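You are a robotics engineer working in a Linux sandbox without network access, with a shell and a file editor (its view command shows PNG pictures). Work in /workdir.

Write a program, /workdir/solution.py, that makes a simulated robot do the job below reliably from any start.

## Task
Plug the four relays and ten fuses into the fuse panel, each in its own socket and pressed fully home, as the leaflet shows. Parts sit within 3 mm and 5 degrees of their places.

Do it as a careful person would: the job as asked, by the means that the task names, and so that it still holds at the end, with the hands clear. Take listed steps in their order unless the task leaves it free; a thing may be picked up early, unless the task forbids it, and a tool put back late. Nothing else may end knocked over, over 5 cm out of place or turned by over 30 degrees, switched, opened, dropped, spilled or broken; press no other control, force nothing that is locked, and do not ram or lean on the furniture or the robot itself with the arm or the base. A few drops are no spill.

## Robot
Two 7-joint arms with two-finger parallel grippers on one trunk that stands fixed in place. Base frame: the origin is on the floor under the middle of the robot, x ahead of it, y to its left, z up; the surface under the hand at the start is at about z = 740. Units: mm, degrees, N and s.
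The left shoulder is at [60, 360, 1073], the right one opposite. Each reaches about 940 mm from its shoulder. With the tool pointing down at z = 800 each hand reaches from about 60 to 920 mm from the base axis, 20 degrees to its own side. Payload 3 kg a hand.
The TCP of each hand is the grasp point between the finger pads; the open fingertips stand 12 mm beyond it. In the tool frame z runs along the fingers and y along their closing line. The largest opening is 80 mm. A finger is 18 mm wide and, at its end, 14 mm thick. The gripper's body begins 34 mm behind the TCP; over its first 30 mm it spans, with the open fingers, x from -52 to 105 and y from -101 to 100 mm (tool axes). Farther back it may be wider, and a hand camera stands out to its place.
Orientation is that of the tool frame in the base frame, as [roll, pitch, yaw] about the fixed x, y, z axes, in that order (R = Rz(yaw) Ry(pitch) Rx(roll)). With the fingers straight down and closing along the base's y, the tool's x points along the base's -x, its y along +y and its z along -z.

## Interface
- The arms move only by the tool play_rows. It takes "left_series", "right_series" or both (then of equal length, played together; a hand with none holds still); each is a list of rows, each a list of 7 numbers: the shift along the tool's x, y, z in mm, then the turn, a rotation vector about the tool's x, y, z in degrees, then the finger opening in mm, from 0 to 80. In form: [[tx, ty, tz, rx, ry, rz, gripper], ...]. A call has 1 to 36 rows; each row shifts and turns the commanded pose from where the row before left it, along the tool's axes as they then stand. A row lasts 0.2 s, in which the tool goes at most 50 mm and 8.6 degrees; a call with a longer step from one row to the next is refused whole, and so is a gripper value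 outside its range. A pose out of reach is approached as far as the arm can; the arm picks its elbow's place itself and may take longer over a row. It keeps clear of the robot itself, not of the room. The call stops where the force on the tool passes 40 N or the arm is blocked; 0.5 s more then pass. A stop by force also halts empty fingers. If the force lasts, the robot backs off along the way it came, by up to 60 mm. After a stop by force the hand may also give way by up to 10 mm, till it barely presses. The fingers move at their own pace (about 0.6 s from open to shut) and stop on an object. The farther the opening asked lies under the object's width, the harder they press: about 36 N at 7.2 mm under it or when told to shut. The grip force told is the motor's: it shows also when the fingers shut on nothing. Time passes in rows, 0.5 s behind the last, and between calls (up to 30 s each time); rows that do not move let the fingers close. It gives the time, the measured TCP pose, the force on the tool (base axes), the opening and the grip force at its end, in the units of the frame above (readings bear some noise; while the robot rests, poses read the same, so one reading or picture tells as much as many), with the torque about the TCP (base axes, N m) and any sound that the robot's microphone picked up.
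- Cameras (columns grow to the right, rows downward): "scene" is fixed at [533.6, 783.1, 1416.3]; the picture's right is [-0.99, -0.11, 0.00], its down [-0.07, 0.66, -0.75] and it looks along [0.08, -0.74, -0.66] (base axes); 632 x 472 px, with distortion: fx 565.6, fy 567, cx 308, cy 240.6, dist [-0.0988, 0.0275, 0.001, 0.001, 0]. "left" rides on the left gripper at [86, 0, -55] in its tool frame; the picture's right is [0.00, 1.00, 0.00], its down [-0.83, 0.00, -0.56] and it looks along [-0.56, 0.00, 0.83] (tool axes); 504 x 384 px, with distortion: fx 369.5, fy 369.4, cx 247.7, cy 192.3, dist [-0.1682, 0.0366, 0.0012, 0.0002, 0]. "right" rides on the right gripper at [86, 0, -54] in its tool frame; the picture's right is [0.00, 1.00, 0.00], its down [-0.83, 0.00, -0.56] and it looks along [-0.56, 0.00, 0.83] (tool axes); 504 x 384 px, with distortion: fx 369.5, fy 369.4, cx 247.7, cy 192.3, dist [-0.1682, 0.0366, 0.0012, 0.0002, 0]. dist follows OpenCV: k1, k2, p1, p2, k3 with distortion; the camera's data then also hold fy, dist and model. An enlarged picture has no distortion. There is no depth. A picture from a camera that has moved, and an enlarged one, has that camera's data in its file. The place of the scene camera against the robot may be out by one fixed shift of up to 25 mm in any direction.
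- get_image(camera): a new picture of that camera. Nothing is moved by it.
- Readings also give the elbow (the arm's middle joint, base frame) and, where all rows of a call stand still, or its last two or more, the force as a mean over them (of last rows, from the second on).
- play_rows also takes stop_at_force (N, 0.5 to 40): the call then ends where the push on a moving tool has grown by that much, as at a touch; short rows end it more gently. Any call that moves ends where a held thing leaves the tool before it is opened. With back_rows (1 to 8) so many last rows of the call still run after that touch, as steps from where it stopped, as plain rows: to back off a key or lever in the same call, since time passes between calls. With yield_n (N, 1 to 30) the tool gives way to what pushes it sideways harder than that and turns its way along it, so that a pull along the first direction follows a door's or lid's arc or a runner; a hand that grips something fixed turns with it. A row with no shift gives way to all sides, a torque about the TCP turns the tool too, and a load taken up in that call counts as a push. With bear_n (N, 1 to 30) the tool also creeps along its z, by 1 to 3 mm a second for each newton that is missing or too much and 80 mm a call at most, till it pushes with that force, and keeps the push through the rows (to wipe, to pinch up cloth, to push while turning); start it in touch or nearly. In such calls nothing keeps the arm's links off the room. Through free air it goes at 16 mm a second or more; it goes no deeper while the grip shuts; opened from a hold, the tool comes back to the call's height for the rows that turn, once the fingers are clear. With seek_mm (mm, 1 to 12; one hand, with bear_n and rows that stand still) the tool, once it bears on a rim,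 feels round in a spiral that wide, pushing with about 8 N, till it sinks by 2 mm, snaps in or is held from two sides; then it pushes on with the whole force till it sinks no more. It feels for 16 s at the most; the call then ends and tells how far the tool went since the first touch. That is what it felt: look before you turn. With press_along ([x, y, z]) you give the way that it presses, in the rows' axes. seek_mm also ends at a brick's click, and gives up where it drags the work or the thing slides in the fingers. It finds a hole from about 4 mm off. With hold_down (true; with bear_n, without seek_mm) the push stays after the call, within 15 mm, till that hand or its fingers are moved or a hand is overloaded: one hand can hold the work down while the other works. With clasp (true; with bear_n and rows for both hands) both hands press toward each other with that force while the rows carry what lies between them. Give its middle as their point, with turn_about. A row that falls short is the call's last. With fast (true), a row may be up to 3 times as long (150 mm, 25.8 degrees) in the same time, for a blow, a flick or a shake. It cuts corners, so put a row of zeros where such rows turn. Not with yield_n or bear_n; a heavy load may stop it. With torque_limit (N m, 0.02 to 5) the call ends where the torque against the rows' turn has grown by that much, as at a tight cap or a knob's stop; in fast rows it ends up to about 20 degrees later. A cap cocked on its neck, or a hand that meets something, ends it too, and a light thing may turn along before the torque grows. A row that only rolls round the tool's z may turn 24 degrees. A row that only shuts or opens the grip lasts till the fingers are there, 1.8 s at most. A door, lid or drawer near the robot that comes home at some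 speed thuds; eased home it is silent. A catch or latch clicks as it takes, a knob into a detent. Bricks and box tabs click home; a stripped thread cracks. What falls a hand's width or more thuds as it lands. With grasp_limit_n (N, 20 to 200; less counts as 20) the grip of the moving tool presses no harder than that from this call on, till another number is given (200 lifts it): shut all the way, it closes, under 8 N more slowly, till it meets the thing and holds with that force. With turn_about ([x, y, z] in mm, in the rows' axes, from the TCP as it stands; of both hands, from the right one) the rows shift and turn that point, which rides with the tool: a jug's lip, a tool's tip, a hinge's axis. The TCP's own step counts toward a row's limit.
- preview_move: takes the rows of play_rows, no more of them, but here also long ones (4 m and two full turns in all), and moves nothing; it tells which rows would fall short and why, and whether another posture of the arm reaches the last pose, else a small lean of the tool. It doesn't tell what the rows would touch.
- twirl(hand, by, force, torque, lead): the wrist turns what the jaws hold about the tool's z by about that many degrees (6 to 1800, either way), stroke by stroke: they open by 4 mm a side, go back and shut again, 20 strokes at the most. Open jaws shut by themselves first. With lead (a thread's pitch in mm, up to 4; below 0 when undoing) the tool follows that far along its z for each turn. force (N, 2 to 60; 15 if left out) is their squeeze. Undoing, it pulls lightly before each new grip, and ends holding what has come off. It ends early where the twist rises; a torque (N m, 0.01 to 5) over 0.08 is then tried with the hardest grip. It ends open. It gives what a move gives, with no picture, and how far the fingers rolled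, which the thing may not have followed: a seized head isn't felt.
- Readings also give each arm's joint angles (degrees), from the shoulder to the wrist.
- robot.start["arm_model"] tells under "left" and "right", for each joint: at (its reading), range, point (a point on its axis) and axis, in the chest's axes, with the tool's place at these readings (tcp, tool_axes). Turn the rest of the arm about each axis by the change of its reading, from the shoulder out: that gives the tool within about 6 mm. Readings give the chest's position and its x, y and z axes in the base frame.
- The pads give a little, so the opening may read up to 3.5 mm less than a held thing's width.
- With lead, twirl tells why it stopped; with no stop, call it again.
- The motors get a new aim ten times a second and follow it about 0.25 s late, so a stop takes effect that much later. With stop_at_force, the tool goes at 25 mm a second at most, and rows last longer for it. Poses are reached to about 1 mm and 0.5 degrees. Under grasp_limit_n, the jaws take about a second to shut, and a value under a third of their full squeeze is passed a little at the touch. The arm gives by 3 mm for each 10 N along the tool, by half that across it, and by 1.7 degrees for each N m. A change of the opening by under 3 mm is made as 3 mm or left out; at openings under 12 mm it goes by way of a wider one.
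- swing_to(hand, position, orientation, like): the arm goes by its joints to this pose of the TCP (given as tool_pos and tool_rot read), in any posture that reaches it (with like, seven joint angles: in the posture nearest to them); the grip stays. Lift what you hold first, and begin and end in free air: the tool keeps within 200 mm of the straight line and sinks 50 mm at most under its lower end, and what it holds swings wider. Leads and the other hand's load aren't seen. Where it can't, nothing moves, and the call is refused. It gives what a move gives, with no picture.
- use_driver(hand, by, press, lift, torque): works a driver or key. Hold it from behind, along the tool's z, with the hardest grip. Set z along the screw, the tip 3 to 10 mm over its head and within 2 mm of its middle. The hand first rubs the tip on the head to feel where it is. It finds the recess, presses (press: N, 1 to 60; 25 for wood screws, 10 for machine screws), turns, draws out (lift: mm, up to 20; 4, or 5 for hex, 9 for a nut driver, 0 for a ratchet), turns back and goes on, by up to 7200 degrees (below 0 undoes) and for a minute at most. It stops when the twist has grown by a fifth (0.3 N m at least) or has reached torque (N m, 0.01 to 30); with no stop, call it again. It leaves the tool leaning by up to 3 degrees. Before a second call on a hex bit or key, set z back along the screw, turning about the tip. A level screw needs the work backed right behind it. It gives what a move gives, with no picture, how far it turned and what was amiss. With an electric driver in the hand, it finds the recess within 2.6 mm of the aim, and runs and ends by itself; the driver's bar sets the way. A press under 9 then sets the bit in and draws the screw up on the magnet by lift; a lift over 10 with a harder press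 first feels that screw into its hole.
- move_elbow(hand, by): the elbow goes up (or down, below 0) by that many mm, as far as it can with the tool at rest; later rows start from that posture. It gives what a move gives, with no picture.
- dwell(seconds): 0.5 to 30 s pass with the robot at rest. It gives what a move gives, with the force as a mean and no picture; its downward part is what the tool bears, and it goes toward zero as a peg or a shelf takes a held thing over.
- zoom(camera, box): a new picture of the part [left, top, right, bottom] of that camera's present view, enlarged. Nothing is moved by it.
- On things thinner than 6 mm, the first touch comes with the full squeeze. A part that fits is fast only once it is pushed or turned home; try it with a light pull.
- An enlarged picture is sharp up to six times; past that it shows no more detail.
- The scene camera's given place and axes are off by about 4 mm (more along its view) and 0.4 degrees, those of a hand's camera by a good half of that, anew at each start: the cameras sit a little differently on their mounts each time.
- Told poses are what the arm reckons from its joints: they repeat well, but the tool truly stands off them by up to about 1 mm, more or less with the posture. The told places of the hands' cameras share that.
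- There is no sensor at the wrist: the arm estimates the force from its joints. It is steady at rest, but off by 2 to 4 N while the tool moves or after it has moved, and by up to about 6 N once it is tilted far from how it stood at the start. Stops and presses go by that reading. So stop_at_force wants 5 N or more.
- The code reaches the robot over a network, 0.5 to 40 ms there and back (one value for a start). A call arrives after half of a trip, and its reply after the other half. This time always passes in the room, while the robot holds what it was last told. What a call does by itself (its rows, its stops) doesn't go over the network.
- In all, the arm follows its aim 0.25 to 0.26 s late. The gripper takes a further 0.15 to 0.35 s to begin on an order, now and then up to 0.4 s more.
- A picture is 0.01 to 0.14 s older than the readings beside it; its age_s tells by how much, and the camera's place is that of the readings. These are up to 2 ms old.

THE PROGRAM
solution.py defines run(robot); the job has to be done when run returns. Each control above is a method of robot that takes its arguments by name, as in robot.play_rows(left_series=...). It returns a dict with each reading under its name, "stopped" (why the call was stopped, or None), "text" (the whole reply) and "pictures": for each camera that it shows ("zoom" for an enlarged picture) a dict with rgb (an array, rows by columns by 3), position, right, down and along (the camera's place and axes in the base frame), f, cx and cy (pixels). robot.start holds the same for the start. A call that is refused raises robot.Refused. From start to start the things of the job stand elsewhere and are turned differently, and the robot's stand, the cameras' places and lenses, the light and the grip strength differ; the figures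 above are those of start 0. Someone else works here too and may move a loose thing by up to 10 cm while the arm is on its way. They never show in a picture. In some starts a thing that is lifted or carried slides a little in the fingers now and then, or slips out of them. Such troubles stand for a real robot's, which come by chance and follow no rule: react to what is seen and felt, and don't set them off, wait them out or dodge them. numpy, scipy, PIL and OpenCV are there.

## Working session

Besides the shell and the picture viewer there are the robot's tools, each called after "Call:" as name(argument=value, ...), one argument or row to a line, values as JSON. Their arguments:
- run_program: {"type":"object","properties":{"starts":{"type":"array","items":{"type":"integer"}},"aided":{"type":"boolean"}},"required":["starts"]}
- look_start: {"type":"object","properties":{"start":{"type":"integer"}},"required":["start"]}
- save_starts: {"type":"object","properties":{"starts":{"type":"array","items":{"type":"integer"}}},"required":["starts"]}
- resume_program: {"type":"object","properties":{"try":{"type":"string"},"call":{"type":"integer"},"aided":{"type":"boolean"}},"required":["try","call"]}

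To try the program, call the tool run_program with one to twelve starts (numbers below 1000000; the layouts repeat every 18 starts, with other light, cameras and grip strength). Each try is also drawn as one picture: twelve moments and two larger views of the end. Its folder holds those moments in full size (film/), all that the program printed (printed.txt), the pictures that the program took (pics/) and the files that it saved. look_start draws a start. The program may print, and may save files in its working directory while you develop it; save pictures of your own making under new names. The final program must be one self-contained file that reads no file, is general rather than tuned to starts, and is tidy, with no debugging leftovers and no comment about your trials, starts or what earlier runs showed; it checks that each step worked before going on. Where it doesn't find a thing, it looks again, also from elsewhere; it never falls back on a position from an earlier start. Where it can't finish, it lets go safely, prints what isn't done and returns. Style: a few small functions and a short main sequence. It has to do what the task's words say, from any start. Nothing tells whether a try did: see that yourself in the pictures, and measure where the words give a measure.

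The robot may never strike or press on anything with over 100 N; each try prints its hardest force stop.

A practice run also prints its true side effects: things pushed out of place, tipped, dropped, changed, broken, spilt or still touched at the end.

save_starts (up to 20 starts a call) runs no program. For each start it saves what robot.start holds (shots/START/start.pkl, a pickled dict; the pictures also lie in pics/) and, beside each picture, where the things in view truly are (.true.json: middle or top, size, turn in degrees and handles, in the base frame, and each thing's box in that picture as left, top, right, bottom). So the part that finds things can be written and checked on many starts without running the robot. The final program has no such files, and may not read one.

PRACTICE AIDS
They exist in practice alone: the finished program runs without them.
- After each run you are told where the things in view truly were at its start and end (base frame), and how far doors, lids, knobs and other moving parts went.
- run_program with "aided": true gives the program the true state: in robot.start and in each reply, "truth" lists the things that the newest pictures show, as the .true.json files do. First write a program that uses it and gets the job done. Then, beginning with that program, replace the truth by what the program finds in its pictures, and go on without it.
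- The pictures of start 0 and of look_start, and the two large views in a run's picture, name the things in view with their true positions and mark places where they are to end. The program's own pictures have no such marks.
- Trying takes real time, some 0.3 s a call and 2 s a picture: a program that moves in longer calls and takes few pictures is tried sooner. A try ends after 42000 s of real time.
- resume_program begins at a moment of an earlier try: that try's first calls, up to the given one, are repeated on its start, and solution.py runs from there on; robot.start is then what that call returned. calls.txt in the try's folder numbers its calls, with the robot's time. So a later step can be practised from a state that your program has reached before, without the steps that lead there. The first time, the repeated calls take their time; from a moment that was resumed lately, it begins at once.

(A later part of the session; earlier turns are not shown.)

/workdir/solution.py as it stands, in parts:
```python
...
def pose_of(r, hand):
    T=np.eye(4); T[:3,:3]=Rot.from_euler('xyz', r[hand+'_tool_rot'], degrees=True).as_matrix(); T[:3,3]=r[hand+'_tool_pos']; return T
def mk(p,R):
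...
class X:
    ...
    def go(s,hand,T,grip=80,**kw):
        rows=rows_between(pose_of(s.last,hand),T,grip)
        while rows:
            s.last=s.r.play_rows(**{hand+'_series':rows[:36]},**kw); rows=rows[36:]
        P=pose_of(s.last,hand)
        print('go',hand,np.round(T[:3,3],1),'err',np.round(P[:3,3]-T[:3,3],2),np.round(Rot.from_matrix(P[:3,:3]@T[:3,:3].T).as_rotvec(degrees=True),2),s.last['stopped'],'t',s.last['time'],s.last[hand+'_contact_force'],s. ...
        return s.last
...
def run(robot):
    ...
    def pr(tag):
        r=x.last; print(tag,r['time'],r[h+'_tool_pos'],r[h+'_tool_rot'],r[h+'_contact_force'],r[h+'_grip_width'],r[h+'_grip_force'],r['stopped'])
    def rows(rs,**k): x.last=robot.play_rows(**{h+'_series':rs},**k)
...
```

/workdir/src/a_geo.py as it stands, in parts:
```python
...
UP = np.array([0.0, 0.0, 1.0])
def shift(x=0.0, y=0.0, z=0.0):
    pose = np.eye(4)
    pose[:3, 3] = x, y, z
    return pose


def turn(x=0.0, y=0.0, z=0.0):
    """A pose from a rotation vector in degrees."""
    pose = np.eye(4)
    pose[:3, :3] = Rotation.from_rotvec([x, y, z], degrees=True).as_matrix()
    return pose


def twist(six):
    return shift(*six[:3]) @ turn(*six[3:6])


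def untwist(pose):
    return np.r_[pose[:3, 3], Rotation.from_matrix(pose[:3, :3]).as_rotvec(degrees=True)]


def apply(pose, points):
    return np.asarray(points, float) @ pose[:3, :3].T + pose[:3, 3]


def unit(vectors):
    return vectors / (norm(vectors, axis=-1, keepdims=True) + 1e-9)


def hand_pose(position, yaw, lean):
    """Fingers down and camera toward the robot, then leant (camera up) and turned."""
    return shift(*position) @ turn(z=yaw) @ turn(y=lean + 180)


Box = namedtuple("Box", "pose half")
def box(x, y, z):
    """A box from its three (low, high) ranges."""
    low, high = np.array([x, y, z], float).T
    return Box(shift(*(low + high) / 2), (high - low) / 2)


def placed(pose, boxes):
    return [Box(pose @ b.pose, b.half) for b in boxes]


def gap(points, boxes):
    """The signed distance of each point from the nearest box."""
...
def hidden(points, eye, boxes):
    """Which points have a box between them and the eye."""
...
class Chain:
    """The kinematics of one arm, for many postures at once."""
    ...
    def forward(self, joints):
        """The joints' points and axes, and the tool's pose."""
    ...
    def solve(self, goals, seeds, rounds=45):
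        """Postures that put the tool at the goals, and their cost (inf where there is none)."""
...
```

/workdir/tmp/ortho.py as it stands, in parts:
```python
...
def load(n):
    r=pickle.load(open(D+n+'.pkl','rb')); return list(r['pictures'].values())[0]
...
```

```bash
cd /workdir; cat > src/b_things.py <<'E'


# ---------------------------------------------------------------- the things of the job
# Panel frame: origin in the middle of its top, x toward the relay row, z up.
# Part frame: origin under the body, x across the pins, z from the pins to the head,
# so that a part which is home has the pose of its socket.

PANEL_HEIGHT = 50.0
PANEL_EDGE = -60.0
HOUSING = [box((-60, 60), (-115, 115), (-44, 0)), box((-63.5, 63.5), (-118.5, 118.5), (-44, -3))]
PLATE = [box((-80, 80), (-145, 145), (-50, -44))]
BOLTS = [box((x - 7, x + 7), (y - 7, y + 7), (-44, -38.5)) for x in (-68, 68) for y in (-134, 134)]
TABLE = [box((-2000, 2000), (-2000, 2000), (-250, -50))]
CABLE_LINE = np.array([(60, 0, -26), (97, -1, -28), (113, -9, -32), (125, -28, -36), (130, -92, -40)], float)
LEAFLET = [Box(shift(69, 0, 131) @ turn(y=26.8), np.array([4.0, 210, 150])), box((0, 193), (-210, 210), (0, 4))]
HOLDERS = {"fuse holder": [box((-60, 60), (-80, 80), (0, 18))], "relay holder": [box((-60, 60), (-60, 60), (0, 18))]}


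def tube(line, radius):
    pieces = []
    for a, b in zip(line, line[1:]):
        pose = shift(*(a + b) / 2)
        across = unit(np.cross(UP, b - a))
        pose[:3, :3] = np.c_[unit(b - a), across, np.cross(unit(b - a), across)]
        pieces.append(Box(pose, np.array([norm(b - a) / 2 + 1, radius, radius])))
    return pieces


CABLE = tube(CABLE_LINE, 9.5)


def edge_samples(b, rounding, spacing, trim):
    """Rows of: a point of a box's edge, the normals of its two faces, and its rounding."""
    rows, half = [], b.half - rounding
    for along, one, two in ((0, 1, 2), (1, 2, 0), (2, 0, 1)):
        reach = b.half[along] - trim
        steps = np.linspace(-reach, reach, int(2 * reach / spacing) + 2) if reach > 0.3 else []
        for s1, s2, step in itertools.product((-1, 1), (-1, 1), steps):
            n1, n2 = s1 * np.eye(3)[one], s2 * np.eye(3)[two]
            rows.append(np.r_[b.pose[:3, 3] + (n1 + n2) * half + step * np.eye(3)[along], n1, n2, rounding])
    return np.array(rows)


class Shape:
    """A kind of part: the boxes of its body and pins, and sample points along their edges."""

    def __init__(self, body, pins, rounding, spacing, turns):
        self.body, self.pins, self.turns = body, pins, turns
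        self.boxes = body + pins
        self.width, self.thickness = 2 * np.max([b.half for b in body], 0)[:2]
        self.height, self.pin = body[-1].pose[2, 3] + body[-1].half[2], 2 * pins[0].half[2]
        self.middle = np.array([0, 0, self.height / 2])
        self.radius = norm([self.width, self.thickness, self.height + self.pin]) / 2
        plastic = np.vstack([edge_samples(b, rounding, spacing, rounding + 0.5) for b in body])
        metal = np.vstack([edge_samples(b, 0, spacing * 0.6, 1.3) for b in pins])
        metal = metal[metal[:, 2] < -0.5]
        self.edges = np.vstack([plastic, metal])
        self.metal = np.arange(len(self.edges)) >= len(plastic)


def pin(x, y, wide, thick, long):
    return box((x - wide / 2, x + wide / 2), (y - thick / 2, y + thick / 2), (-long, 0))


def fuse(width, thickness, height, pitch, blade, spacing):
    w, t = width / 2, thickness / 2
    body = [box((0.4 - w, w - 0.4), (0.4 - t, t - 0.4), (0, height - 2.2)), box((-w, w), (-t, t), (height - 2.2, height))]
    return Shape(body, [pin(x, 0, *blade) for x in (-pitch / 2, pitch / 2)], 0.3, spacing, (0, 180))


RELAY = Shape([box((-14, 14), (-14, 14), (0, 25))],
              [pin(8, 0, 0.8, 6.3, 11), pin(-8, 0, 6.3, 0.8, 11), pin(0, 8.4, 6.3, 0.8, 11), pin(0, -8.4, 6.3, 0.8, 11)],
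              1.0, 2.2, (0,))
MAXI = fuse(29.2, 8.9, 21.6, 16.6, (8.0, 0.8, 12.7), 2.0)
BLADE = fuse(19.1, 5.5, 12.3, 9.3, (5.2, 0.65, 6.5), 1.3)

Part = namedtuple("Part", "name colour shape socket")


def row(kind, shape, colours, x, y, pitch):
    return [Part(f"{colour} {kind}", colour, shape, shift(x, y - k * pitch)) for k, colour in enumerate(colours.split())]


# The leaflet's steps 2, 3 and 4, each from left to right.
STEPS = [row("relay", RELAY, "black green grey yellow", 34, 78, 52),
         row("maxi fuse", MAXI, "blue orange green red", -24, 92, 26),
         row("blade fuse", BLADE, "yellow red green brown blue purple", -24, -18, 16.5)]
PARTS = sum(STEPS, [])


def socket_frames():
    """Points along the white frames printed round the sockets, and the lines' directions."""
    points, ways = [], []
    for part, side in itertools.product(PARTS, (-1, 1)):
        x, y = part.shape.width / 2 + 1.8, part.shape.thickness / 2 + 1.8
        along_x = [(t, side * y, 0) for t in np.linspace(2 - x, x - 2, 9)]
        along_y = [(side * x, t, 0) for t in np.linspace(2 - y, y - 2, int(y / 2) + 2)]
        points += list(apply(part.socket, along_x + along_y))
        ways += [(1, 0, 0)] * len(along_x) + [(0, 1, 0)] * len(along_y)
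    return np.array(points), np.array(ways, float)


PRINT, PRINT_WAYS = socket_frames()


def finger_boxes(opening):
    """The fingers as the hand's camera sees them, in the tool frame."""
    w = opening / 2
    return [box((-x, x), sorted((s * (w + a), s * (w + b))), z) for s in (-1, 1)
            for x, a, b, z in ((9.5, -0.5, 15, (-7, 12.5)), (11.5, 6, 29, (-40, -6)))]
E
cat > src/c_see.py <<'E'


# ---------------------------------------------------------------- pictures and model fitting

class View:
    """An undistorted picture of a hand's camera, with the poses of camera and tool."""

    def __init__(self, picture, arm):
        self.rgb, self.f = picture["rgb"], picture["f"]
        self.centre = np.array([picture["cx"], picture["cy"]]) - 0.5
        self.told = camera_pose(picture)
        self.pose = self.told @ arm.mount
        self.tool = self.told @ inv(arm.lens)
        self.fingers = placed(self.tool, finger_boxes(arm.width))
        self.tone = cv2.GaussianBlur(np.log(self.rgb.astype(np.float32) + 25), (0, 0), 0.8)

    @property
    def eye(self):
        return self.pose[:3, 3]

    def project(self, points):
        local = (points - self.eye) @ self.pose[:3, :3]
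        return self.centre + self.f * local[..., :2] / np.maximum(local[..., 2:], 1)

    def on_level(self, pixels, z):
        """Where the pixels' rays meet a level plane."""
        rays = ((pixels - self.centre) / self.f) @ self.pose[:3, :2].T + self.pose[:3, 2]
        return self.eye + rays * ((z - self.eye[2]) / np.minimum(rays[..., 2:], -1e-3))

    def scale(self, point):
        """Pixels for a millimetre at that point."""
        return self.f / max((point - self.eye) @ self.pose[:3, 2], 1)

    def inside(self, pixels, margin=3):
        return ((pixels > margin) & (pixels < np.array(self.rgb.shape[1::-1]) - 1 - margin)).all(-1)

    def sees(self, points, blockers):
        return self.inside(self.project(points)) & ~hidden(points, self.eye, blockers + self.fingers)

    def normals(self, points, ways):
        along = unit(self.project(points + 0.1 * ways) - self.project(points))
        return along[:, ::-1] * [-1, 1]


def camera_pose(picture):
    pose = shift(*picture["position"])
    pose[:3, :3] = Rotation.from_matrix(np.c_[picture["right"], picture["down"], picture["along"]]).as_matrix()
    return pose


def sample(image, pixels):
    pixels = np.ascontiguousarray(pixels, np.float32)
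    return cv2.remap(image, pixels, None, cv2.INTER_LINEAR, borderMode=cv2.BORDER_REPLICATE)


Match = namedtuple("Match", "view points normals pixels weights")


def match_lines(view, points, normals, reach, ridge):
    """Search across model lines for the picture's bright lines (ridge) or edges."""
    pixels, count = view.project(points), int(max(reach, 2) * 2) + 5
    steps = np.arange(-count, count + 1) * 0.5
    profile = sample(view.tone, pixels[:, None] + steps[:, None] * normals[:, None])
    if ridge:
        line = gaussian_filter1d(profile.mean(2), max(1.0, 0.5 * view.scale(points.mean(0))), axis=1)
        strength = line - np.percentile(line, 20, axis=1, keepdims=True)
    else:
        strength = norm(gaussian_filter1d(profile, 1.0, axis=1, order=1), axis=2) * 4
    peaks = (strength[:, 1:-1] >= strength[:, :-2]) & (strength[:, 1:-1] > strength[:, 2:])
    appeal = peaks * np.sqrt(np.abs(strength[:, 1:-1])) * np.exp(-0.7 * (steps[1:-1] / max(reach, 2)) ** 2)
    rows, best = np.arange(len(points)), appeal.argmax(1) + 1
    before, top, after = (strength[rows, best + k] for k in (-1, 0, 1))
    found = steps[best] + np.clip(0.25 * (after - before) / (2 * top - before - after + 1e-6), -0.25, 0.25)
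    weights = np.clip((top - 0.04) / 0.12, 0, 1) * peaks.any(1)
    return Match(view, points, normals, pixels + found[:, None] * normals, weights)


def misses(match, move=np.eye(4)):
    """How many pixels each matched model point lies off its line in the picture."""
    return ((match.pixels - match.view.project(apply(move, match.points))) * match.normals).sum(1)


def best_move(matches, pivot, slack, offset, tolerance):
    """The move about the pivot that best fits the matches; slack bounds offset plus move."""
    rows, errors, weights = [], [], []
    for m in matches:
        pull = np.stack([((m.view.project(m.points + 0.01 * e) - m.view.project(m.points)) * m.normals).sum(1)
                         for e in np.eye(3)], 1) / 0.01
        unit_px = max(tolerance * m.view.scale(pivot), 0.4)
        rows.append(np.hstack([pull, np.radians(np.cross(m.points - pivot, pull))]) / unit_px)
        errors.append(misses(m) / unit_px)
        weights.append(m.weights)
    rows, errors, weights = np.vstack(rows), np.concatenate(errors), np.concatenate(weights)
    step, stiffness = np.zeros(6), 1 / np.square(slack)
    for _ in range(5):
        weighted = rows.T * weights / (1 + (errors - rows @ step) ** 2)
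        step = np.linalg.solve(weighted @ rows + np.diag(stiffness), weighted @ errors - stiffness * offset)
    return shift(*pivot) @ twist(step) @ shift(*-pivot)


def fit(matcher, guess, pivot, reaches, slack):
    """Draw a pose to the picture's lines over ever shorter reaches (mm). Also gives the last matches."""
    pose, matches = guess, []
    for reach in reaches:
        matches = [m for m in matcher(pose, reach) if m]
        if not matches:
            break
        here = apply(pose, pivot)
        offset = np.r_[here - apply(guess, pivot), untwist(pose @ inv(guess))[3:]]
        pose = best_move(matches, here, np.array(slack, float), offset, reach / 4) @ pose
    return pose, [m for m in matcher(pose, reaches[-1]) if m]


def agreement(matches, tolerance):
    """The share of the visible model points that have a line of the picture within so many mm."""
    hits = [m.weights * (np.abs(misses(m)) < max(1, tolerance * m.view.scale(m.points.mean(0)))) for m in matches]
    return np.concatenate(hits).mean() if hits else 0.0


def outline(shape, pose, view, blockers):
    """A part's visible edge points, their normals in the picture, and which are on its contour."""
    points = apply(pose, shape.edges[:, :3])
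    one, two = shape.edges[:, 3:6] @ pose[:3, :3].T, shape.edges[:, 6:9] @ pose[:3, :3].T
    rays, ways = view.eye - points, np.cross(one, two)
    faces = ((one * rays).sum(1) > 0).astype(int) + ((two * rays).sum(1) > 0)
    out = unit(np.cross(ways, rays))
    out *= np.sign((out * (one + two)).sum(1))[:, None]
    points = points + shape.edges[:, 9:] * np.where(faces[:, None] == 1, out, unit(one + two))
    keep = (faces == 1) | (faces == 2) & ~shape.metal
    keep[keep] = view.sees(points[keep], blockers)
    keep[keep] = ~hidden(points[keep] + 0.3 * unit(one + two)[keep], view.eye, placed(pose, shape.boxes))
    normals = view.normals(points[keep], ways[keep])
    normals *= np.sign(((view.project(points + out) - view.project(points))[keep] * normals).sum(1) + 1e-9)[:, None]
    return points[keep], normals, (faces == 1)[keep], shape.metal[keep]


def part_matcher(shape, views, blockers):
    def match(view, pose, reach):
        points, normals, contour, _ = outline(shape, pose, view, blockers)
        if contour.sum() >= 6:
            return match_lines(view, points[contour], normals[contour], reach * view.scale(pose[:3, 3]), False)
    return lambda pose, reach: [match(view, pose, reach) for view in views]


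def panel_matcher(views, blockers):
    def match(view, pose, reach):
        points = apply(pose, PRINT)
        seen = view.sees(points + 0.5 * UP, blockers)
        if seen.sum() >= 12:
            normals = view.normals(points[seen], PRINT_WAYS[seen] @ pose[:3, :3].T)
            return match_lines(view, points[seen], normals, reach * view.scale(points[seen].mean(0)), True)
    return lambda pose, reach: [match(view, pose, reach) for view in views]


def find_panel(view, z):
    """The panel's pose by its print, and how well that fits."""
    corner = view.on_level(view.centre, z)[:2] - 330
    grid = np.dstack([*(corner[:, None, None] + np.mgrid[:660, :660]), np.full((660, 660), z)])
    flat = sample(view.tone.mean(2), view.project(grid))
    lines = cv2.morphologyEx(flat, cv2.MORPH_TOPHAT, np.ones((5, 5))) * (flat < np.median(flat) + 0.5)
    lines = cv2.GaussianBlur(np.minimum(lines, 0.3), (0, 0), 1.5)
    tries = []
    for yaw in np.arange(-45, 46, 2.0):
        pattern = np.zeros((240, 240), np.float32)
        pattern[tuple(np.round(apply(turn(z=yaw), PRINT)[:, :2] + 120).astype(int).T)] = 1
        pattern = cv2.GaussianBlur(pattern, (0, 0), 1.5) - cv2.GaussianBlur(pattern, (0, 0), 4)
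        _, score, _, spot = cv2.minMaxLoc(cv2.matchTemplate(lines, pattern, cv2.TM_CCORR))
        tries.append((score, shift(*(corner + spot[::-1] + 120), z) @ turn(z=yaw)))
    guess = max(tries, key=lambda t: t[0])[1]
    pose, matches = fit(panel_matcher([view], []), guess, np.zeros(3), (3, 3, 2, 2, 1.5, 1), (9, 9, 9, 0.3, 0.3, 5))
    return pose, agreement(matches, 0.5) * min(1, sum(len(m.points) for m in matches) / (0.7 * len(PRINT)))


def calibrate(views, panel):
    """The camera's true seat on its mount, and the panel's pose, from views of the panel."""
    fits = [fit(panel_matcher([v], []), panel, np.zeros(3), (4, 3, 2, 1.5, 1, 0.8), (9, 9, 9, 2, 2, 3))[1] for v in views]
    matches = [found[0] for found in fits if agreement(found, 0.5) > 0.6]
    seen = [fit(panel_matcher([m.view], []), panel, np.zeros(3), (4, 3, 2, 1.5, 1, 0.8), (9, 9, 9, 2, 2, 3))[0]
            for m in matches]

    def residuals(six):
        mount, pose, errors = twist(six[:6]), panel @ twist(six[6:12]), []
        for m, was, play in zip(matches, seen, six[12:].reshape(-1, 6)):
            move = m.view.pose @ inv(m.view.told @ mount @ twist(play)) @ pose @ inv(was)
            errors.append(np.tanh(misses(m, move)) * m.weights)
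        plays = six[12:].reshape(-1, 6) / [0.4, 0.4, 0.4, 0.06, 0.06, 0.06]
        return np.concatenate(errors + [six[:6] / [3, 3, 3, 0.3, 0.3, 0.3], six[9:11] / 0.1, plays.ravel()])

    rough = least_squares(lambda s: np.concatenate([untwist(inv(was) @ m.view.pose @ inv(m.view.told @ twist(s[:6]))
                          @ panel @ twist(s[6:])) for m, was in zip(matches, seen)] + [s[:6] / 5]), np.zeros(12)).x
    six = least_squares(residuals, np.r_[rough, np.zeros(6 * len(matches))], max_nfev=25).x
    return twist(six[:6]), panel @ twist(six[6:12]), len(matches)
E
cat > src/d_arm.py <<'E'


# ---------------------------------------------------------------- the arms

class Trouble(Exception):
    """A step did not work; the caller recovers and tries again."""


def ball_grid(xs, ys, zs, radius):
    return np.array([(*p, radius) for p in itertools.product(xs, ys, zs)], float)


# Balls (x, y, z, radius) that fill the gripper's body, its block, its camera and the wrist.
HAND = np.vstack([ball_grid((-9, 9), np.linspace(-91, 91, 11), (-45, -60, -85), 11),
                  ball_grid((-46, -34), (-12, 0, 12), (-51, -63, -75), 7),
                  ball_grid((89,), (-6, 6), (-65,), 18), ball_grid((45, 65), (0,), (-85,), 14),
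                  ball_grid((0,), (0,), (-135, -170), 46), ball_grid((0,), (-75, 75), (-120,), 28)])
FINGER = np.vstack([ball_grid((-7, -2.4, 2.4, 7), (2, 7, 12.4), (9, 4, -3), 2), ball_grid((-5, 0, 5), (2, 7, 12.4), (10,), 2),
                    ball_grid((-5, 5), (13,), (-11,), 5), ball_grid((-5, 5), (20,), (-20, -30), 6.5)])
SEEDS = np.array([[a, 25, -a / 3, 110, b, 60, c] for a, b in ((10, 0), (60, 20), (50, -125), (10, 120))
                  for c in (-160, -50, 70)], float)
HOME = np.array([-28, -12, 0, 128, 0, 64, -28], float)


def finger_balls(opening):
    one = FINGER + [0, opening / 2, 0, 0]
    return np.vstack([one, one * [1, -1, 1, 1]])


def room(tools, balls, boxes):
    """For each tool pose, the least distance of the balls that ride with it from the boxes."""
    points = balls[:, :3] @ tools[:, :3, :3].transpose(0, 2, 1) + tools[:, None, :3, 3]
    return (gap(points, boxes) - balls[:, 3]).min(1)


class Arm:
    """One arm with its gripper and camera. aim is the commanded pose, pose the measured one."""

    def __init__(self, robot, hand):
        self.robot, self.hand, self.chain = robot, hand, Chain(robot.start, hand)
        self.side = 1 if hand == "left" else -1
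        self.read(robot.start)
        self.aim, self.opening = self.pose, 80.0
        self.optics = robot.start["pictures"][hand]
        self.lens, self.mount = inv(self.pose) @ camera_pose(self.optics), np.eye(4)

    def read(self, reply):
        self.pose = shift(*reply[self.hand + "_tool_pos"])
        self.pose[:3, :3] = Rotation.from_euler("xyz", reply[self.hand + "_tool_rot"], degrees=True).as_matrix()
        self.joints = np.array(reply[self.hand + "_joint angles"])
        self.force = np.array(reply[self.hand + "_contact_force"])
        self.width, self.stopped = reply[self.hand + "_grip_width"], reply["stopped"]
        self.reply = reply

    def rows(self, start, goal, step):
        change = untwist(inv(start) @ goal)
        count = max(1, int(np.ceil(max(norm(change[:3]) / step, norm(change[3:]) / min(8, step)))))
        return [[*(turn(*change[3:] * k / count)[:3, :3].T @ change[:3] / count), *change[3:] / count, self.opening]
                for k in range(count)]

    def line(self, *goals, step=30.0, **options):
        """Straight moves through the goals; False where a force stopped them."""
        rows = sum((self.rows(a, b, step) for a, b in zip((self.aim,) + goals, goals)), [])
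        way = unit(goals[-1][:3, 3] - ((self.aim,) + goals)[-2][:3, 3])
        self.aim = goals[-1]
        for first in range(0, len(rows), 36):
            series = np.array(rows[first:first + 36]).tolist()
            self.read(self.robot.play_rows(**{self.hand + "_series": series}, **options))
            if self.stopped:
                self.aim = shift(*way * ((self.pose[:3, 3] - self.aim[:3, 3]) @ way)) @ self.aim
                break
        off = untwist(inv(self.aim) @ self.pose)
        if norm(off[:3]) > 2.5 + 0.4 * norm(self.force) or norm(off[3:]) > 4:
            self.aim = self.pose
        return not self.stopped

    def grip(self, opening):
        self.opening = float(np.clip(opening, 0, 80))
        self.line(self.aim)

    def swing(self, goal, joints):
        angles = Rotation.from_matrix(goal[:3, :3]).as_euler("xyz", degrees=True)
        self.read(self.robot.swing_to(hand=self.hand, position=goal[:3, 3].tolist(), orientation=angles.tolist(),
                                      like=joints.tolist()))
        self.aim = self.pose if self.stopped else goal
        if self.stopped:
            raise Trouble("the arm met something")

    def room(self, joints, boxes):
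        """For each posture, the least distance of the arm's links and the open hand from the boxes."""
        points, _, tools = self.chain.forward(joints)
        links = np.stack([points[:, 3] + t * (points[:, 4] - points[:, 3]) for t in (0, 0.35, 0.7, 1)]
                         + [points[:, 6] - 110 * tools[:, :3, 2]], 1)
        arm = (gap(links, boxes) - [85, 70, 75, 90, 62]).min(1)
        return np.minimum(arm, room(tools, HAND, boxes))

    def postures(self, goals, boxes):
        """The easiest posture for each goal that keeps the arm off the boxes, and its cost."""
        seeds = np.vstack([SEEDS, self.joints])
        joints, cost = self.chain.solve(np.repeat(goals, len(seeds), 0), np.tile(seeds, (len(goals), 1)))
        fine = np.isfinite(cost)
        if fine.any():
            cost[fine] += np.where(self.room(joints[fine], boxes) > 3, 0, np.inf)
        cost = (cost + np.abs(joints - self.joints).max(1) / 300).reshape(len(goals), -1)
        best = cost.argmin(1)
        return joints.reshape(len(goals), -1, 7)[np.arange(len(goals)), best], cost.min(1)

    def eye_on(self, point, distance, yaw, lean):
        """The tool pose that has the point in the middle of the picture."""
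        tool = hand_pose((0, 0, 0), yaw, lean)
        return shift(*(point - apply(tool @ self.lens, [0, 0, distance]))) @ tool

    def look(self, point=None, span=None):
        """A picture: the whole view, or a span of so many mm round a point."""
        size = np.array(self.optics["rgb"].shape[1::-1], float)
        middle, half = size / 2, size / 2
        if point is not None:
            local = apply(inv(self.pose @ self.lens @ self.mount), point)
            flat = local[:2] / max(local[2], 1)
            bend = 1 + self.optics["dist"][0] * flat @ flat + self.optics["dist"][1] * (flat @ flat) ** 2
            half = half * np.clip(self.optics["f"] * span / max(local[2], 1) / size[1], 1 / 6, 1)
            middle = np.clip(self.optics["f"] * flat * bend + [self.optics["cx"], self.optics["cy"]], half, size - half)
        frame = np.round(np.r_[middle - half, middle + half]).astype(int).tolist()
        return View(self.robot.zoom(camera=self.hand, box=frame)["pictures"]["zoom"], self)
E
cat > src/x_collect.py <<'E'

import pickle, time
def run(robot):
    np.set_printoptions(precision=2,suppress=True,linewidth=200)
    truth={t['name']:t for t in robot.start['truth']} if 'truth' in robot.start else {}
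    arms=[Arm(robot,'left'),Arm(robot,'right')]
    data={'survey':[],'close':[],'cal':[]}
    z=robot.zoom
    def zoom(**k):
        r=z(**k)
        for t in r.get('truth',[]): truth[t['name']]=t
        return r
    robot.zoom=zoom
    def keep(v):
        d=dict(v.__dict__); d.pop('tone'); d['fingers']=[tuple(b) for b in d['fingers']]; return d
    def home(a): a.swing(a.chain.forward(HOME[None])[2][0],HOME)
    def go(a,goals,boxes):
        q,c=a.postures(np.array(goals),boxes)
        k=np.argmin(c+np.arange(len(c))*.3)
        if not np.isfinite(c[k]): print('unreachable',goals[0][:3,3]); return False
        try: a.swing(goals[k],q[k])
        except robot.Refused as e: print('refused',e); return False
        print('  swing',a.reply['time'],np.abs(q[k]-a.joints).max(),untwist(inv(goals[k])@a.pose))
        return True
    home(arms[1])
    a=arms[0]
    go(a,[a.eye_on(np.array([660,60,790.]),350,0,12)],[])
    v=a.look(); t=time.time(); panel,sc=find_panel(v,790); print('panel',untwist(panel),sc,time.time()-t)
    data['first']=keep(v)
    boxes=placed(panel,HOUSING+TABLE)+placed(panel@shift(170,0,-50),[Box(LEAFLET[0].pose,np.array([4.,400,150]))])
    for a in arms:
        views=[]
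        for yaw,lean in ((0,25),(-60,10),(50,0)):
            p=apply(panel,[0,a.side*30,0])
            if go(a,[a.eye_on(p,230,yaw*a.side*f,lean-l) for f in (1,.6) for l in (0,15)],boxes): views.append(a.look(p,170))
        t=time.time(); a.mount,pp,n=calibrate(views,panel); print('cal',untwist(a.mount),untwist(pp),n,time.time()-t)
        data['cal'].append(([keep(v) for v in views],a.mount,pp)); panel=pp
        data['panel']=pp
        done={}
        for x,y,yaw,lean in ((-170,130,0,22),(-170,370,0,22),(100,370,0,15),(110,130,0,12),(90,40,-90,25),(90,20,-180,34)):
            p=apply(panel,[x,a.side*y,-50])
            if go(a,[a.eye_on(p,380 if yaw==0 else 300,yaw*a.side,lean-l) for l in (0,10,20)],boxes):
                v=a.look(); data['survey'].append(keep(v))
        for name,t in list(truth.items()):
            if 'holder' in name or name=='leaflet': continue
            p=np.array(t['centre']); loc=apply(inv(panel),p)
            if np.sign(loc[1]+.01)!=a.side: continue
            if not ('relay' in name or (abs(loc[0])<140 and abs(loc[1])<175) or np.random.rand()<.25): continue
            vs=[]
            if loc[0]>50 and abs(loc[1])<130: opts=[[(-90*a.side,30),(-60*a.side,25),(-90*a.side,10)],[(-170*a.side,25),(-150*a.side,30),(-120*a.side,15)]]
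            else: opts=[[(0,24),(0,12),(0,0)],[(-60*a.side,8),(-40*a.side,0),(40*a.side,0)]]
            for o in opts:
                if go(a,[a.eye_on(p,230,*yl) for yl in o],boxes): vs.append(keep(a.look(p,75)))
            data['close'].append((name,t,vs))
        home(a)
    data['truth']=truth
    pickle.dump(data,open('data.pkl','wb'))
E
cat src/a_geo.py src/b_things.py src/c_see.py src/d_arm.py src/x_collect.py > solution.py; python3 -c "import solution"
```

```text
(no output)
```

Call:
run_program(
  starts=[10],
  aided=true,
)

```text
start 10: the program ran to its end; ended at 98 s after 79 calls; force stops 0; side effects: none; picture: runs/008_start10/film.png
truly, at the start (base frame, mm): black relay middle [602.0, 49.0, 760.0], turned 179.0 degrees; green relay middle [819.0, 100.0, 754.0], turned 95.0 degrees; grey relay middle [803.0, 167.0, 754.0], turned 18.0 degrees; yellow relay middle [741.0, 363.0, 754.0], turned 45.0 degrees; blue maxi fuse middle [841.0, -252.0, 744.0], turned -134.0 degrees; orange maxi fuse middle [703.0, -475.0, 744.0], turned 176.0 degrees; green maxi fuse middle [770.0, -46.0, 750.0], turned -3.0 degrees; red maxi fuse middle [477.0, -201.0, 744.0], turned -69.0 degrees; yellow blade fuse middle [490.0, -126.0, 743.0], turned -15.0 degrees; red blade fuse middle [571.0, -343.0, 743.0], turned 42.0 degrees; green blade fuse middle [510.0, -70.0, 743.0], turned 112.0 degrees; brown blade fuse middle [548.0, -142.0, 743.0], turned 103.0 degrees; blue blade fuse middle [595.0, -39.0, 752.0], turned 76.0 degrees; purple blade fuse middle [818.0, -392.0, 743.0], turned -119.0 degrees; fuse holder middle [685.0, -275.0, 749.0], turned -90.0 degrees; relay holder middle [685.0, 255.0, 749.0], turned -90.0 degrees
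truly, at the end (base frame, mm): black relay middle [602.0, 49.0, 760.0], turned 179.0 degrees; green relay middle [819.0, 100.0, 754.0], turned 95.0 degrees; grey relay middle [803.0, 167.0, 754.0], turned 18.0 degrees; yellow relay middle [741.0, 363.0, 754.0], turned 45.0 degrees; blue maxi fuse middle [841.0, -252.0, 744.0], turned -134.0 degrees; orange maxi fuse middle [703.0, -475.0, 744.0], turned 176.0 degrees; red maxi fuse middle [477.0, -201.0, 744.0], turned -69.0 degrees; yellow blade fuse middle [490.0, -126.0, 743.0], turned -15.0 degrees; red blade fuse middle [571.0, -343.0, 743.0], turned 42.0 degrees; green blade fuse middle [510.0, -70.0, 743.0], turned 112.0 degrees; brown blade fuse middle [548.0, -142.0, 743.0], turned 103.0 degrees; blue blade fuse middle [595.0, -39.0, 752.0], turned 76.0 degrees; purple blade fuse middle [818.0, -392.0, 743.0], turned -119.0 degrees
432080447864 [-0.07  0.32  0.01  0.2  -0.2   0.  ]
  swing 15.3 7.151904591251317 [-0.2  -0.48 -0.24 -0.1   0.2   0.  ]
  swing 18.3 0.9680110741870677 [ 0.59  0.13  0.27  0.   -0.    0.  ]
  swing 20.4 1.4191908752388662 [-0.53  1.24 -0.09 -0.12  0.2   0.1 ]
  swing 23.9 0.8058656254617744 [-0.49 -0.15 -0.5   0.2   0.1  -0.  ]
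  swing 26.0 0.6503606987122219 [ 0.42 -0.21 -0.4   0.04  0.    0.08]
  swing 30.2 1.093511003484636 [ 0.5   0.12 -0.24 -0.04  0.1   0.09]
  swing 32.2 0.6754144547301806 [-0.28 -0.37  0.4  -0.2  -0.1  -0.  ]
unreachable [819.18  71.54 894.07]
  swing 35.5 1.3455692144302986 [ 0.3   0.17 -0.06  0.04  0.   -0.09]
  swing 39.8 0.30289925404567064 [ 0.01 -0.08 -0.16 -0.1   0.   -0.1 ]
  swing 42.0 1.2598968655785558 [-0.14  0.12 -0.19 -0.13  0.1   0.2 ]
  swing 43.9 0.3808591177728358 [ 0.41  0.82 -0.11  0.22 -0.   -0.1 ]
  swing 46.0 0.9151032602539035 [ 0.14 -0.04  0.15  0.26  0.    0.3 ]
  swing 51.0 1.2627545559588018 [ 0.17 -1.83 -0.39 -0.23 -0.    0.2 ]
  swing 53.8 1.5096994806964408 [-0.08 -0.17 -0.44 -0.08 -0.1  -0.1 ]
  swing 57.1 1.4810304085124306 [ 0.07  0.13 -0.3  -0.2  -0.1  -0.1 ]
cal [-1.19 -1.25 -2.59  0.11 -0.   -0.04] [684.43  -1.66 785.53   0.     0.07  -0.19] 3 0.19326090812683105
  swing 59.4 5.348794892884447 [ 0.29  0.04  0.2   0.   -0.    0.  ]
  swing 60.9 8.980204841663655 [-0.1  -0.56  0.15  0.   -0.1   0.  ]
  swing 63.2 1.6497649260110654 [-0.17  0.22  0.2  -0.   -0.1   0.  ]
  swing 64.6 0.8280911044934607 [ 0.1   0.76  0.13  0.12 -0.   -0.1 ]
  swing 67.3 1.896172762377024 [ 0.07  0.08 -0.47 -0.   -0.1  -0.  ]
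  swing 69.5 0.5852792388050325 [-0.36 -0.31  0.09  0.2   0.2  -0.  ]
  swing 71.7 0.4492617323892958 [-0.25  0.22  0.26  0.2   0.1  -0.  ]
  swing 73.9 1.2437813341715724 [ 0.3   0.29  0.13 -0.04  0.1   0.09]
  swing 77.6 0.39791936712888887 [ 0.22 -0.48 -0.46 -0.06  0.1   0.37]
  swing 79.6 3.6558107848392654 [ 0.11 -0.24  0.67  0.13 -0.   -0.2 ]
  swing 82.1 1.5294528234647569 [ 0.41  0.12 -0.16  0.04 -0.1  -0.09]
  swing 84.0 2.027089559280327 [ 0.19 -0.55 -0.33 -0.19  0.   -0.1 ]
  swing 85.7 0.21384825476778246 [-0.06 -0.08  0.4  -0.18 -0.    0.18]
  swing 87.6 0.2296193024958768 [-0.15 -0.49 -0.18 -0.2  -0.   -0.  ]
  swing 89.7 0.153620914934109 [-0.19  0.12  0.45  0.    0.1   0.  ]
  swing 91.6 0.6334157077830476 [ 0.05 -0.37 -0.25 -0.07 -0.2  -0.2 ]
  swing 93.1 0.2855740513678986 [-0.04 -0.18  0.02 -0.3   0.   -0.  ]
  swing 95.3 0.5687706421830232 [ 0.1  -0.02  0.87 -0.07  0.   -0.2 ]
```

```bash
cd /workdir; D=$(ls -d runs/* | tail -1); cat $D/printed.txt | cut -c1-200 | head -40
```

```text
  swing 3.6 0.24842781729851993 [ 0.13  0.05  0.91  0.12 -0.   -0.1 ]
panel [685.21  -1.96 793.31   0.06   0.27  -0.  ] 0.9672683 0.4914400577545166
  swing 5.4 0.862224447830104 [-0.86  0.18 -0.06 -0.06  0.3  -0.2 ]
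  swing 7.5 0.6954647927648026 [0.22 0.63 0.24 0.15 0.   0.3 ]
  swing 10.8 0.20368452820562943 [ 0.01  0.51  0.37 -0.1   0.1   0.  ]
cal [ 1.59 -0.08  0.68 -0.12 -0.08  0.06] [686.23  -0.94 792.8    0.03   0.14  -0.04] 3 0.24520564079284668
  swing 13.2 2.5656432080447864 [-0.07  0.32  0.01  0.2  -0.2   0.  ]
  swing 15.3 7.151904591251317 [-0.2  -0.48 -0.24 -0.1   0.2   0.  ]
  swing 18.3 0.9680110741870677 [ 0.59  0.13  0.27  0.   -0.    0.  ]
  swing 20.4 1.4191908752388662 [-0.53  1.24 -0.09 -0.12  0.2   0.1 ]
  swing 23.9 0.8058656254617744 [-0.49 -0.15 -0.5   0.2   0.1  -0.  ]
  swing 26.0 0.6503606987122219 [ 0.42 -0.21 -0.4   0.04  0.    0.08]
  swing 30.2 1.093511003484636 [ 0.5   0.12 -0.24 -0.04  0.1   0.09]
  swing 32.2 0.6754144547301806 [-0.28 -0.37  0.4  -0.2  -0.1  -0.  ]
unreachable [819.18  71.54 894.07]
  swing 35.5 1.3455692144302986 [ 0.3   0.17 -0.06  0.04  0.   -0.09]
  swing 39.8 0.30289925404567064 [ 0.01 -0.08 -0.16 -0.1   0.   -0.1 ]
  swing 42.0 1.2598968655785558 [-0.14  0.12 -0.19 -0.13  0.1   0.2 ]
  swing 43.9 0.3808591177728358 [ 0.41  0.82 -0.11  0.22 -0.   -0.1 ]
  swing 46.0 0.9151032602539035 [ 0.14 -0.04  0.15  0.26  0.    0.3 ]
  swing 51.0 1.2627545559588018 [ 0.17 -1.83 -0.39 -0.23 -0.    0.2 ]
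  swing 53.8 1.5096994806964408 [-0.08 -0.17 -0.44 -0.08 -0.1  -0.1 ]
  swing 57.1 1.4810304085124306 [ 0.07  0.13 -0.3  -0.2  -0.1  -0.1 ]
cal [-1.19 -1.25 -2.59  0.11 -0.   -0.04] [684.43  -1.66 785.53   0.     0.07  -0.19] 3 0.19326090812683105
  swing 59.4 5.348794892884447 [ 0.29  0.04  0.2   0.   -0.    0.  ]
  swing 60.9 8.980204841663655 [-0.1  -0.56  0.15  0.   -0.1   0.  ]
  swing 63.2 1.6497649260110654 [-0.17  0.22  0.2  -0.   -0.1   0.  ]
  swing 64.6 0.8280911044934607 [ 0.1   0.76  0.13  0.12 -0.   -0.1 ]
  swing 67.3 1.896172762377024 [ 0.07  0.08 -0.47 -0.   -0.1  -0.  ]
  swing 69.5 0.5852792388050325 [-0.36 -0.31  0.09  0.2   0.2  -0.  ]
  swing 71.7 0.4492617323892958 [-0.25  0.22  0.26  0.2   0.1  -0.  ]
  swing 73.9 1.2437813341715724 [ 0.3   0.29  0.13 -0.04  0.1   0.09]
  swing 77.6 0.39791936712888887 [ 0.22 -0.48 -0.46 -0.06  0.1   0.37]
  swing 79.6 3.6558107848392654 [ 0.11 -0.24  0.67  0.13 -0.   -0.2 ]
  swing 82.1 1.5294528234647569 [ 0.41  0.12 -0.16  0.04 -0.1  -0.09]
  swing 84.0 2.027089559280327 [ 0.19 -0.55 -0.33 -0.19  0.   -0.1 ]
  swing 85.7 0.21384825476778246 [-0.06 -0.08  0.4  -0.18 -0.    0.18]
  swing 87.6 0.2296193024958768 [-0.15 -0.49 -0.18 -0.2  -0.   -0.  ]
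  swing 89.7 0.153620914934109 [-0.19  0.12  0.45  0.    0.1   0.  ]
  swing 91.6 0.6334157077830476 [ 0.05 -0.37 -0.25 -0.07 -0.2  -0.2 ]
```

```bash
cd /workdir; cat > dev.py <<'E'
import sys,pickle,glob,importlib,time
import numpy as np, cv2
src=''.join(open(f).read() for f in sorted(glob.glob('/workdir/src/[a-w]_*.py')))
open('/workdir/tmp/core.py','w').write(src); sys.path.insert(0,'/workdir/tmp')
from core import *
np.set_printoptions(precision=2,suppress=True,linewidth=200)
def toview(d):
    v=View.__new__(View); v.__dict__.update(d); v.fingers=[Box(*b) for b in d['fingers']]
    v.tone=cv2.GaussianBlur(np.log(v.rgb.astype(np.float32) + 25), (0, 0), 0.8); return v
def grid(ims,nc,out='/workdir/tmp/v.png',size=(504,384)):
    ims=[cv2.resize(i,size,interpolation=cv2.INTER_AREA) for i in ims]
    while len(ims)%nc: ims.append(np.zeros_like(ims[0]))
    cv2.imwrite(out,np.vstack([np.hstack(ims[i:i+nc]) for i in range(0,len(ims),nc)])[:,:,::-1])
def label(im,t,y=16,s=.6):
    im=np.ascontiguousarray(im).copy(); cv2.putText(im,t,(3,y),0,s,(0,0,0),3); cv2.putText(im,t,(3,y),0,s,(255,255,0),1); return im
def overlay(v,shape,pose,blockers=[],im=None,col=(0,255,255)):
    im=v.rgb.copy() if im is None else im
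    p,n,c,m=outline(shape,pose,v,blockers)[:4]
    for (x,y),cc in zip(v.project(p),c): cv2.circle(im,(int(x*16),int(y*16)),24 if cc else 12,col if cc else (255,0,255),-1,cv2.LINE_AA,4)
    return im
E
python3 - <<'E'
from dev import *
d=pickle.load(open(sorted(glob.glob('runs/*/data.pkl'))[-1],'rb'))
grid([v['rgb'] for v in d['survey']],4)
grid([label(v['rgb'],n) for n,t,vs in d['close'] for v in vs],6,'tmp/v2.png',(336,256))
E
```

```text
(no output)
```

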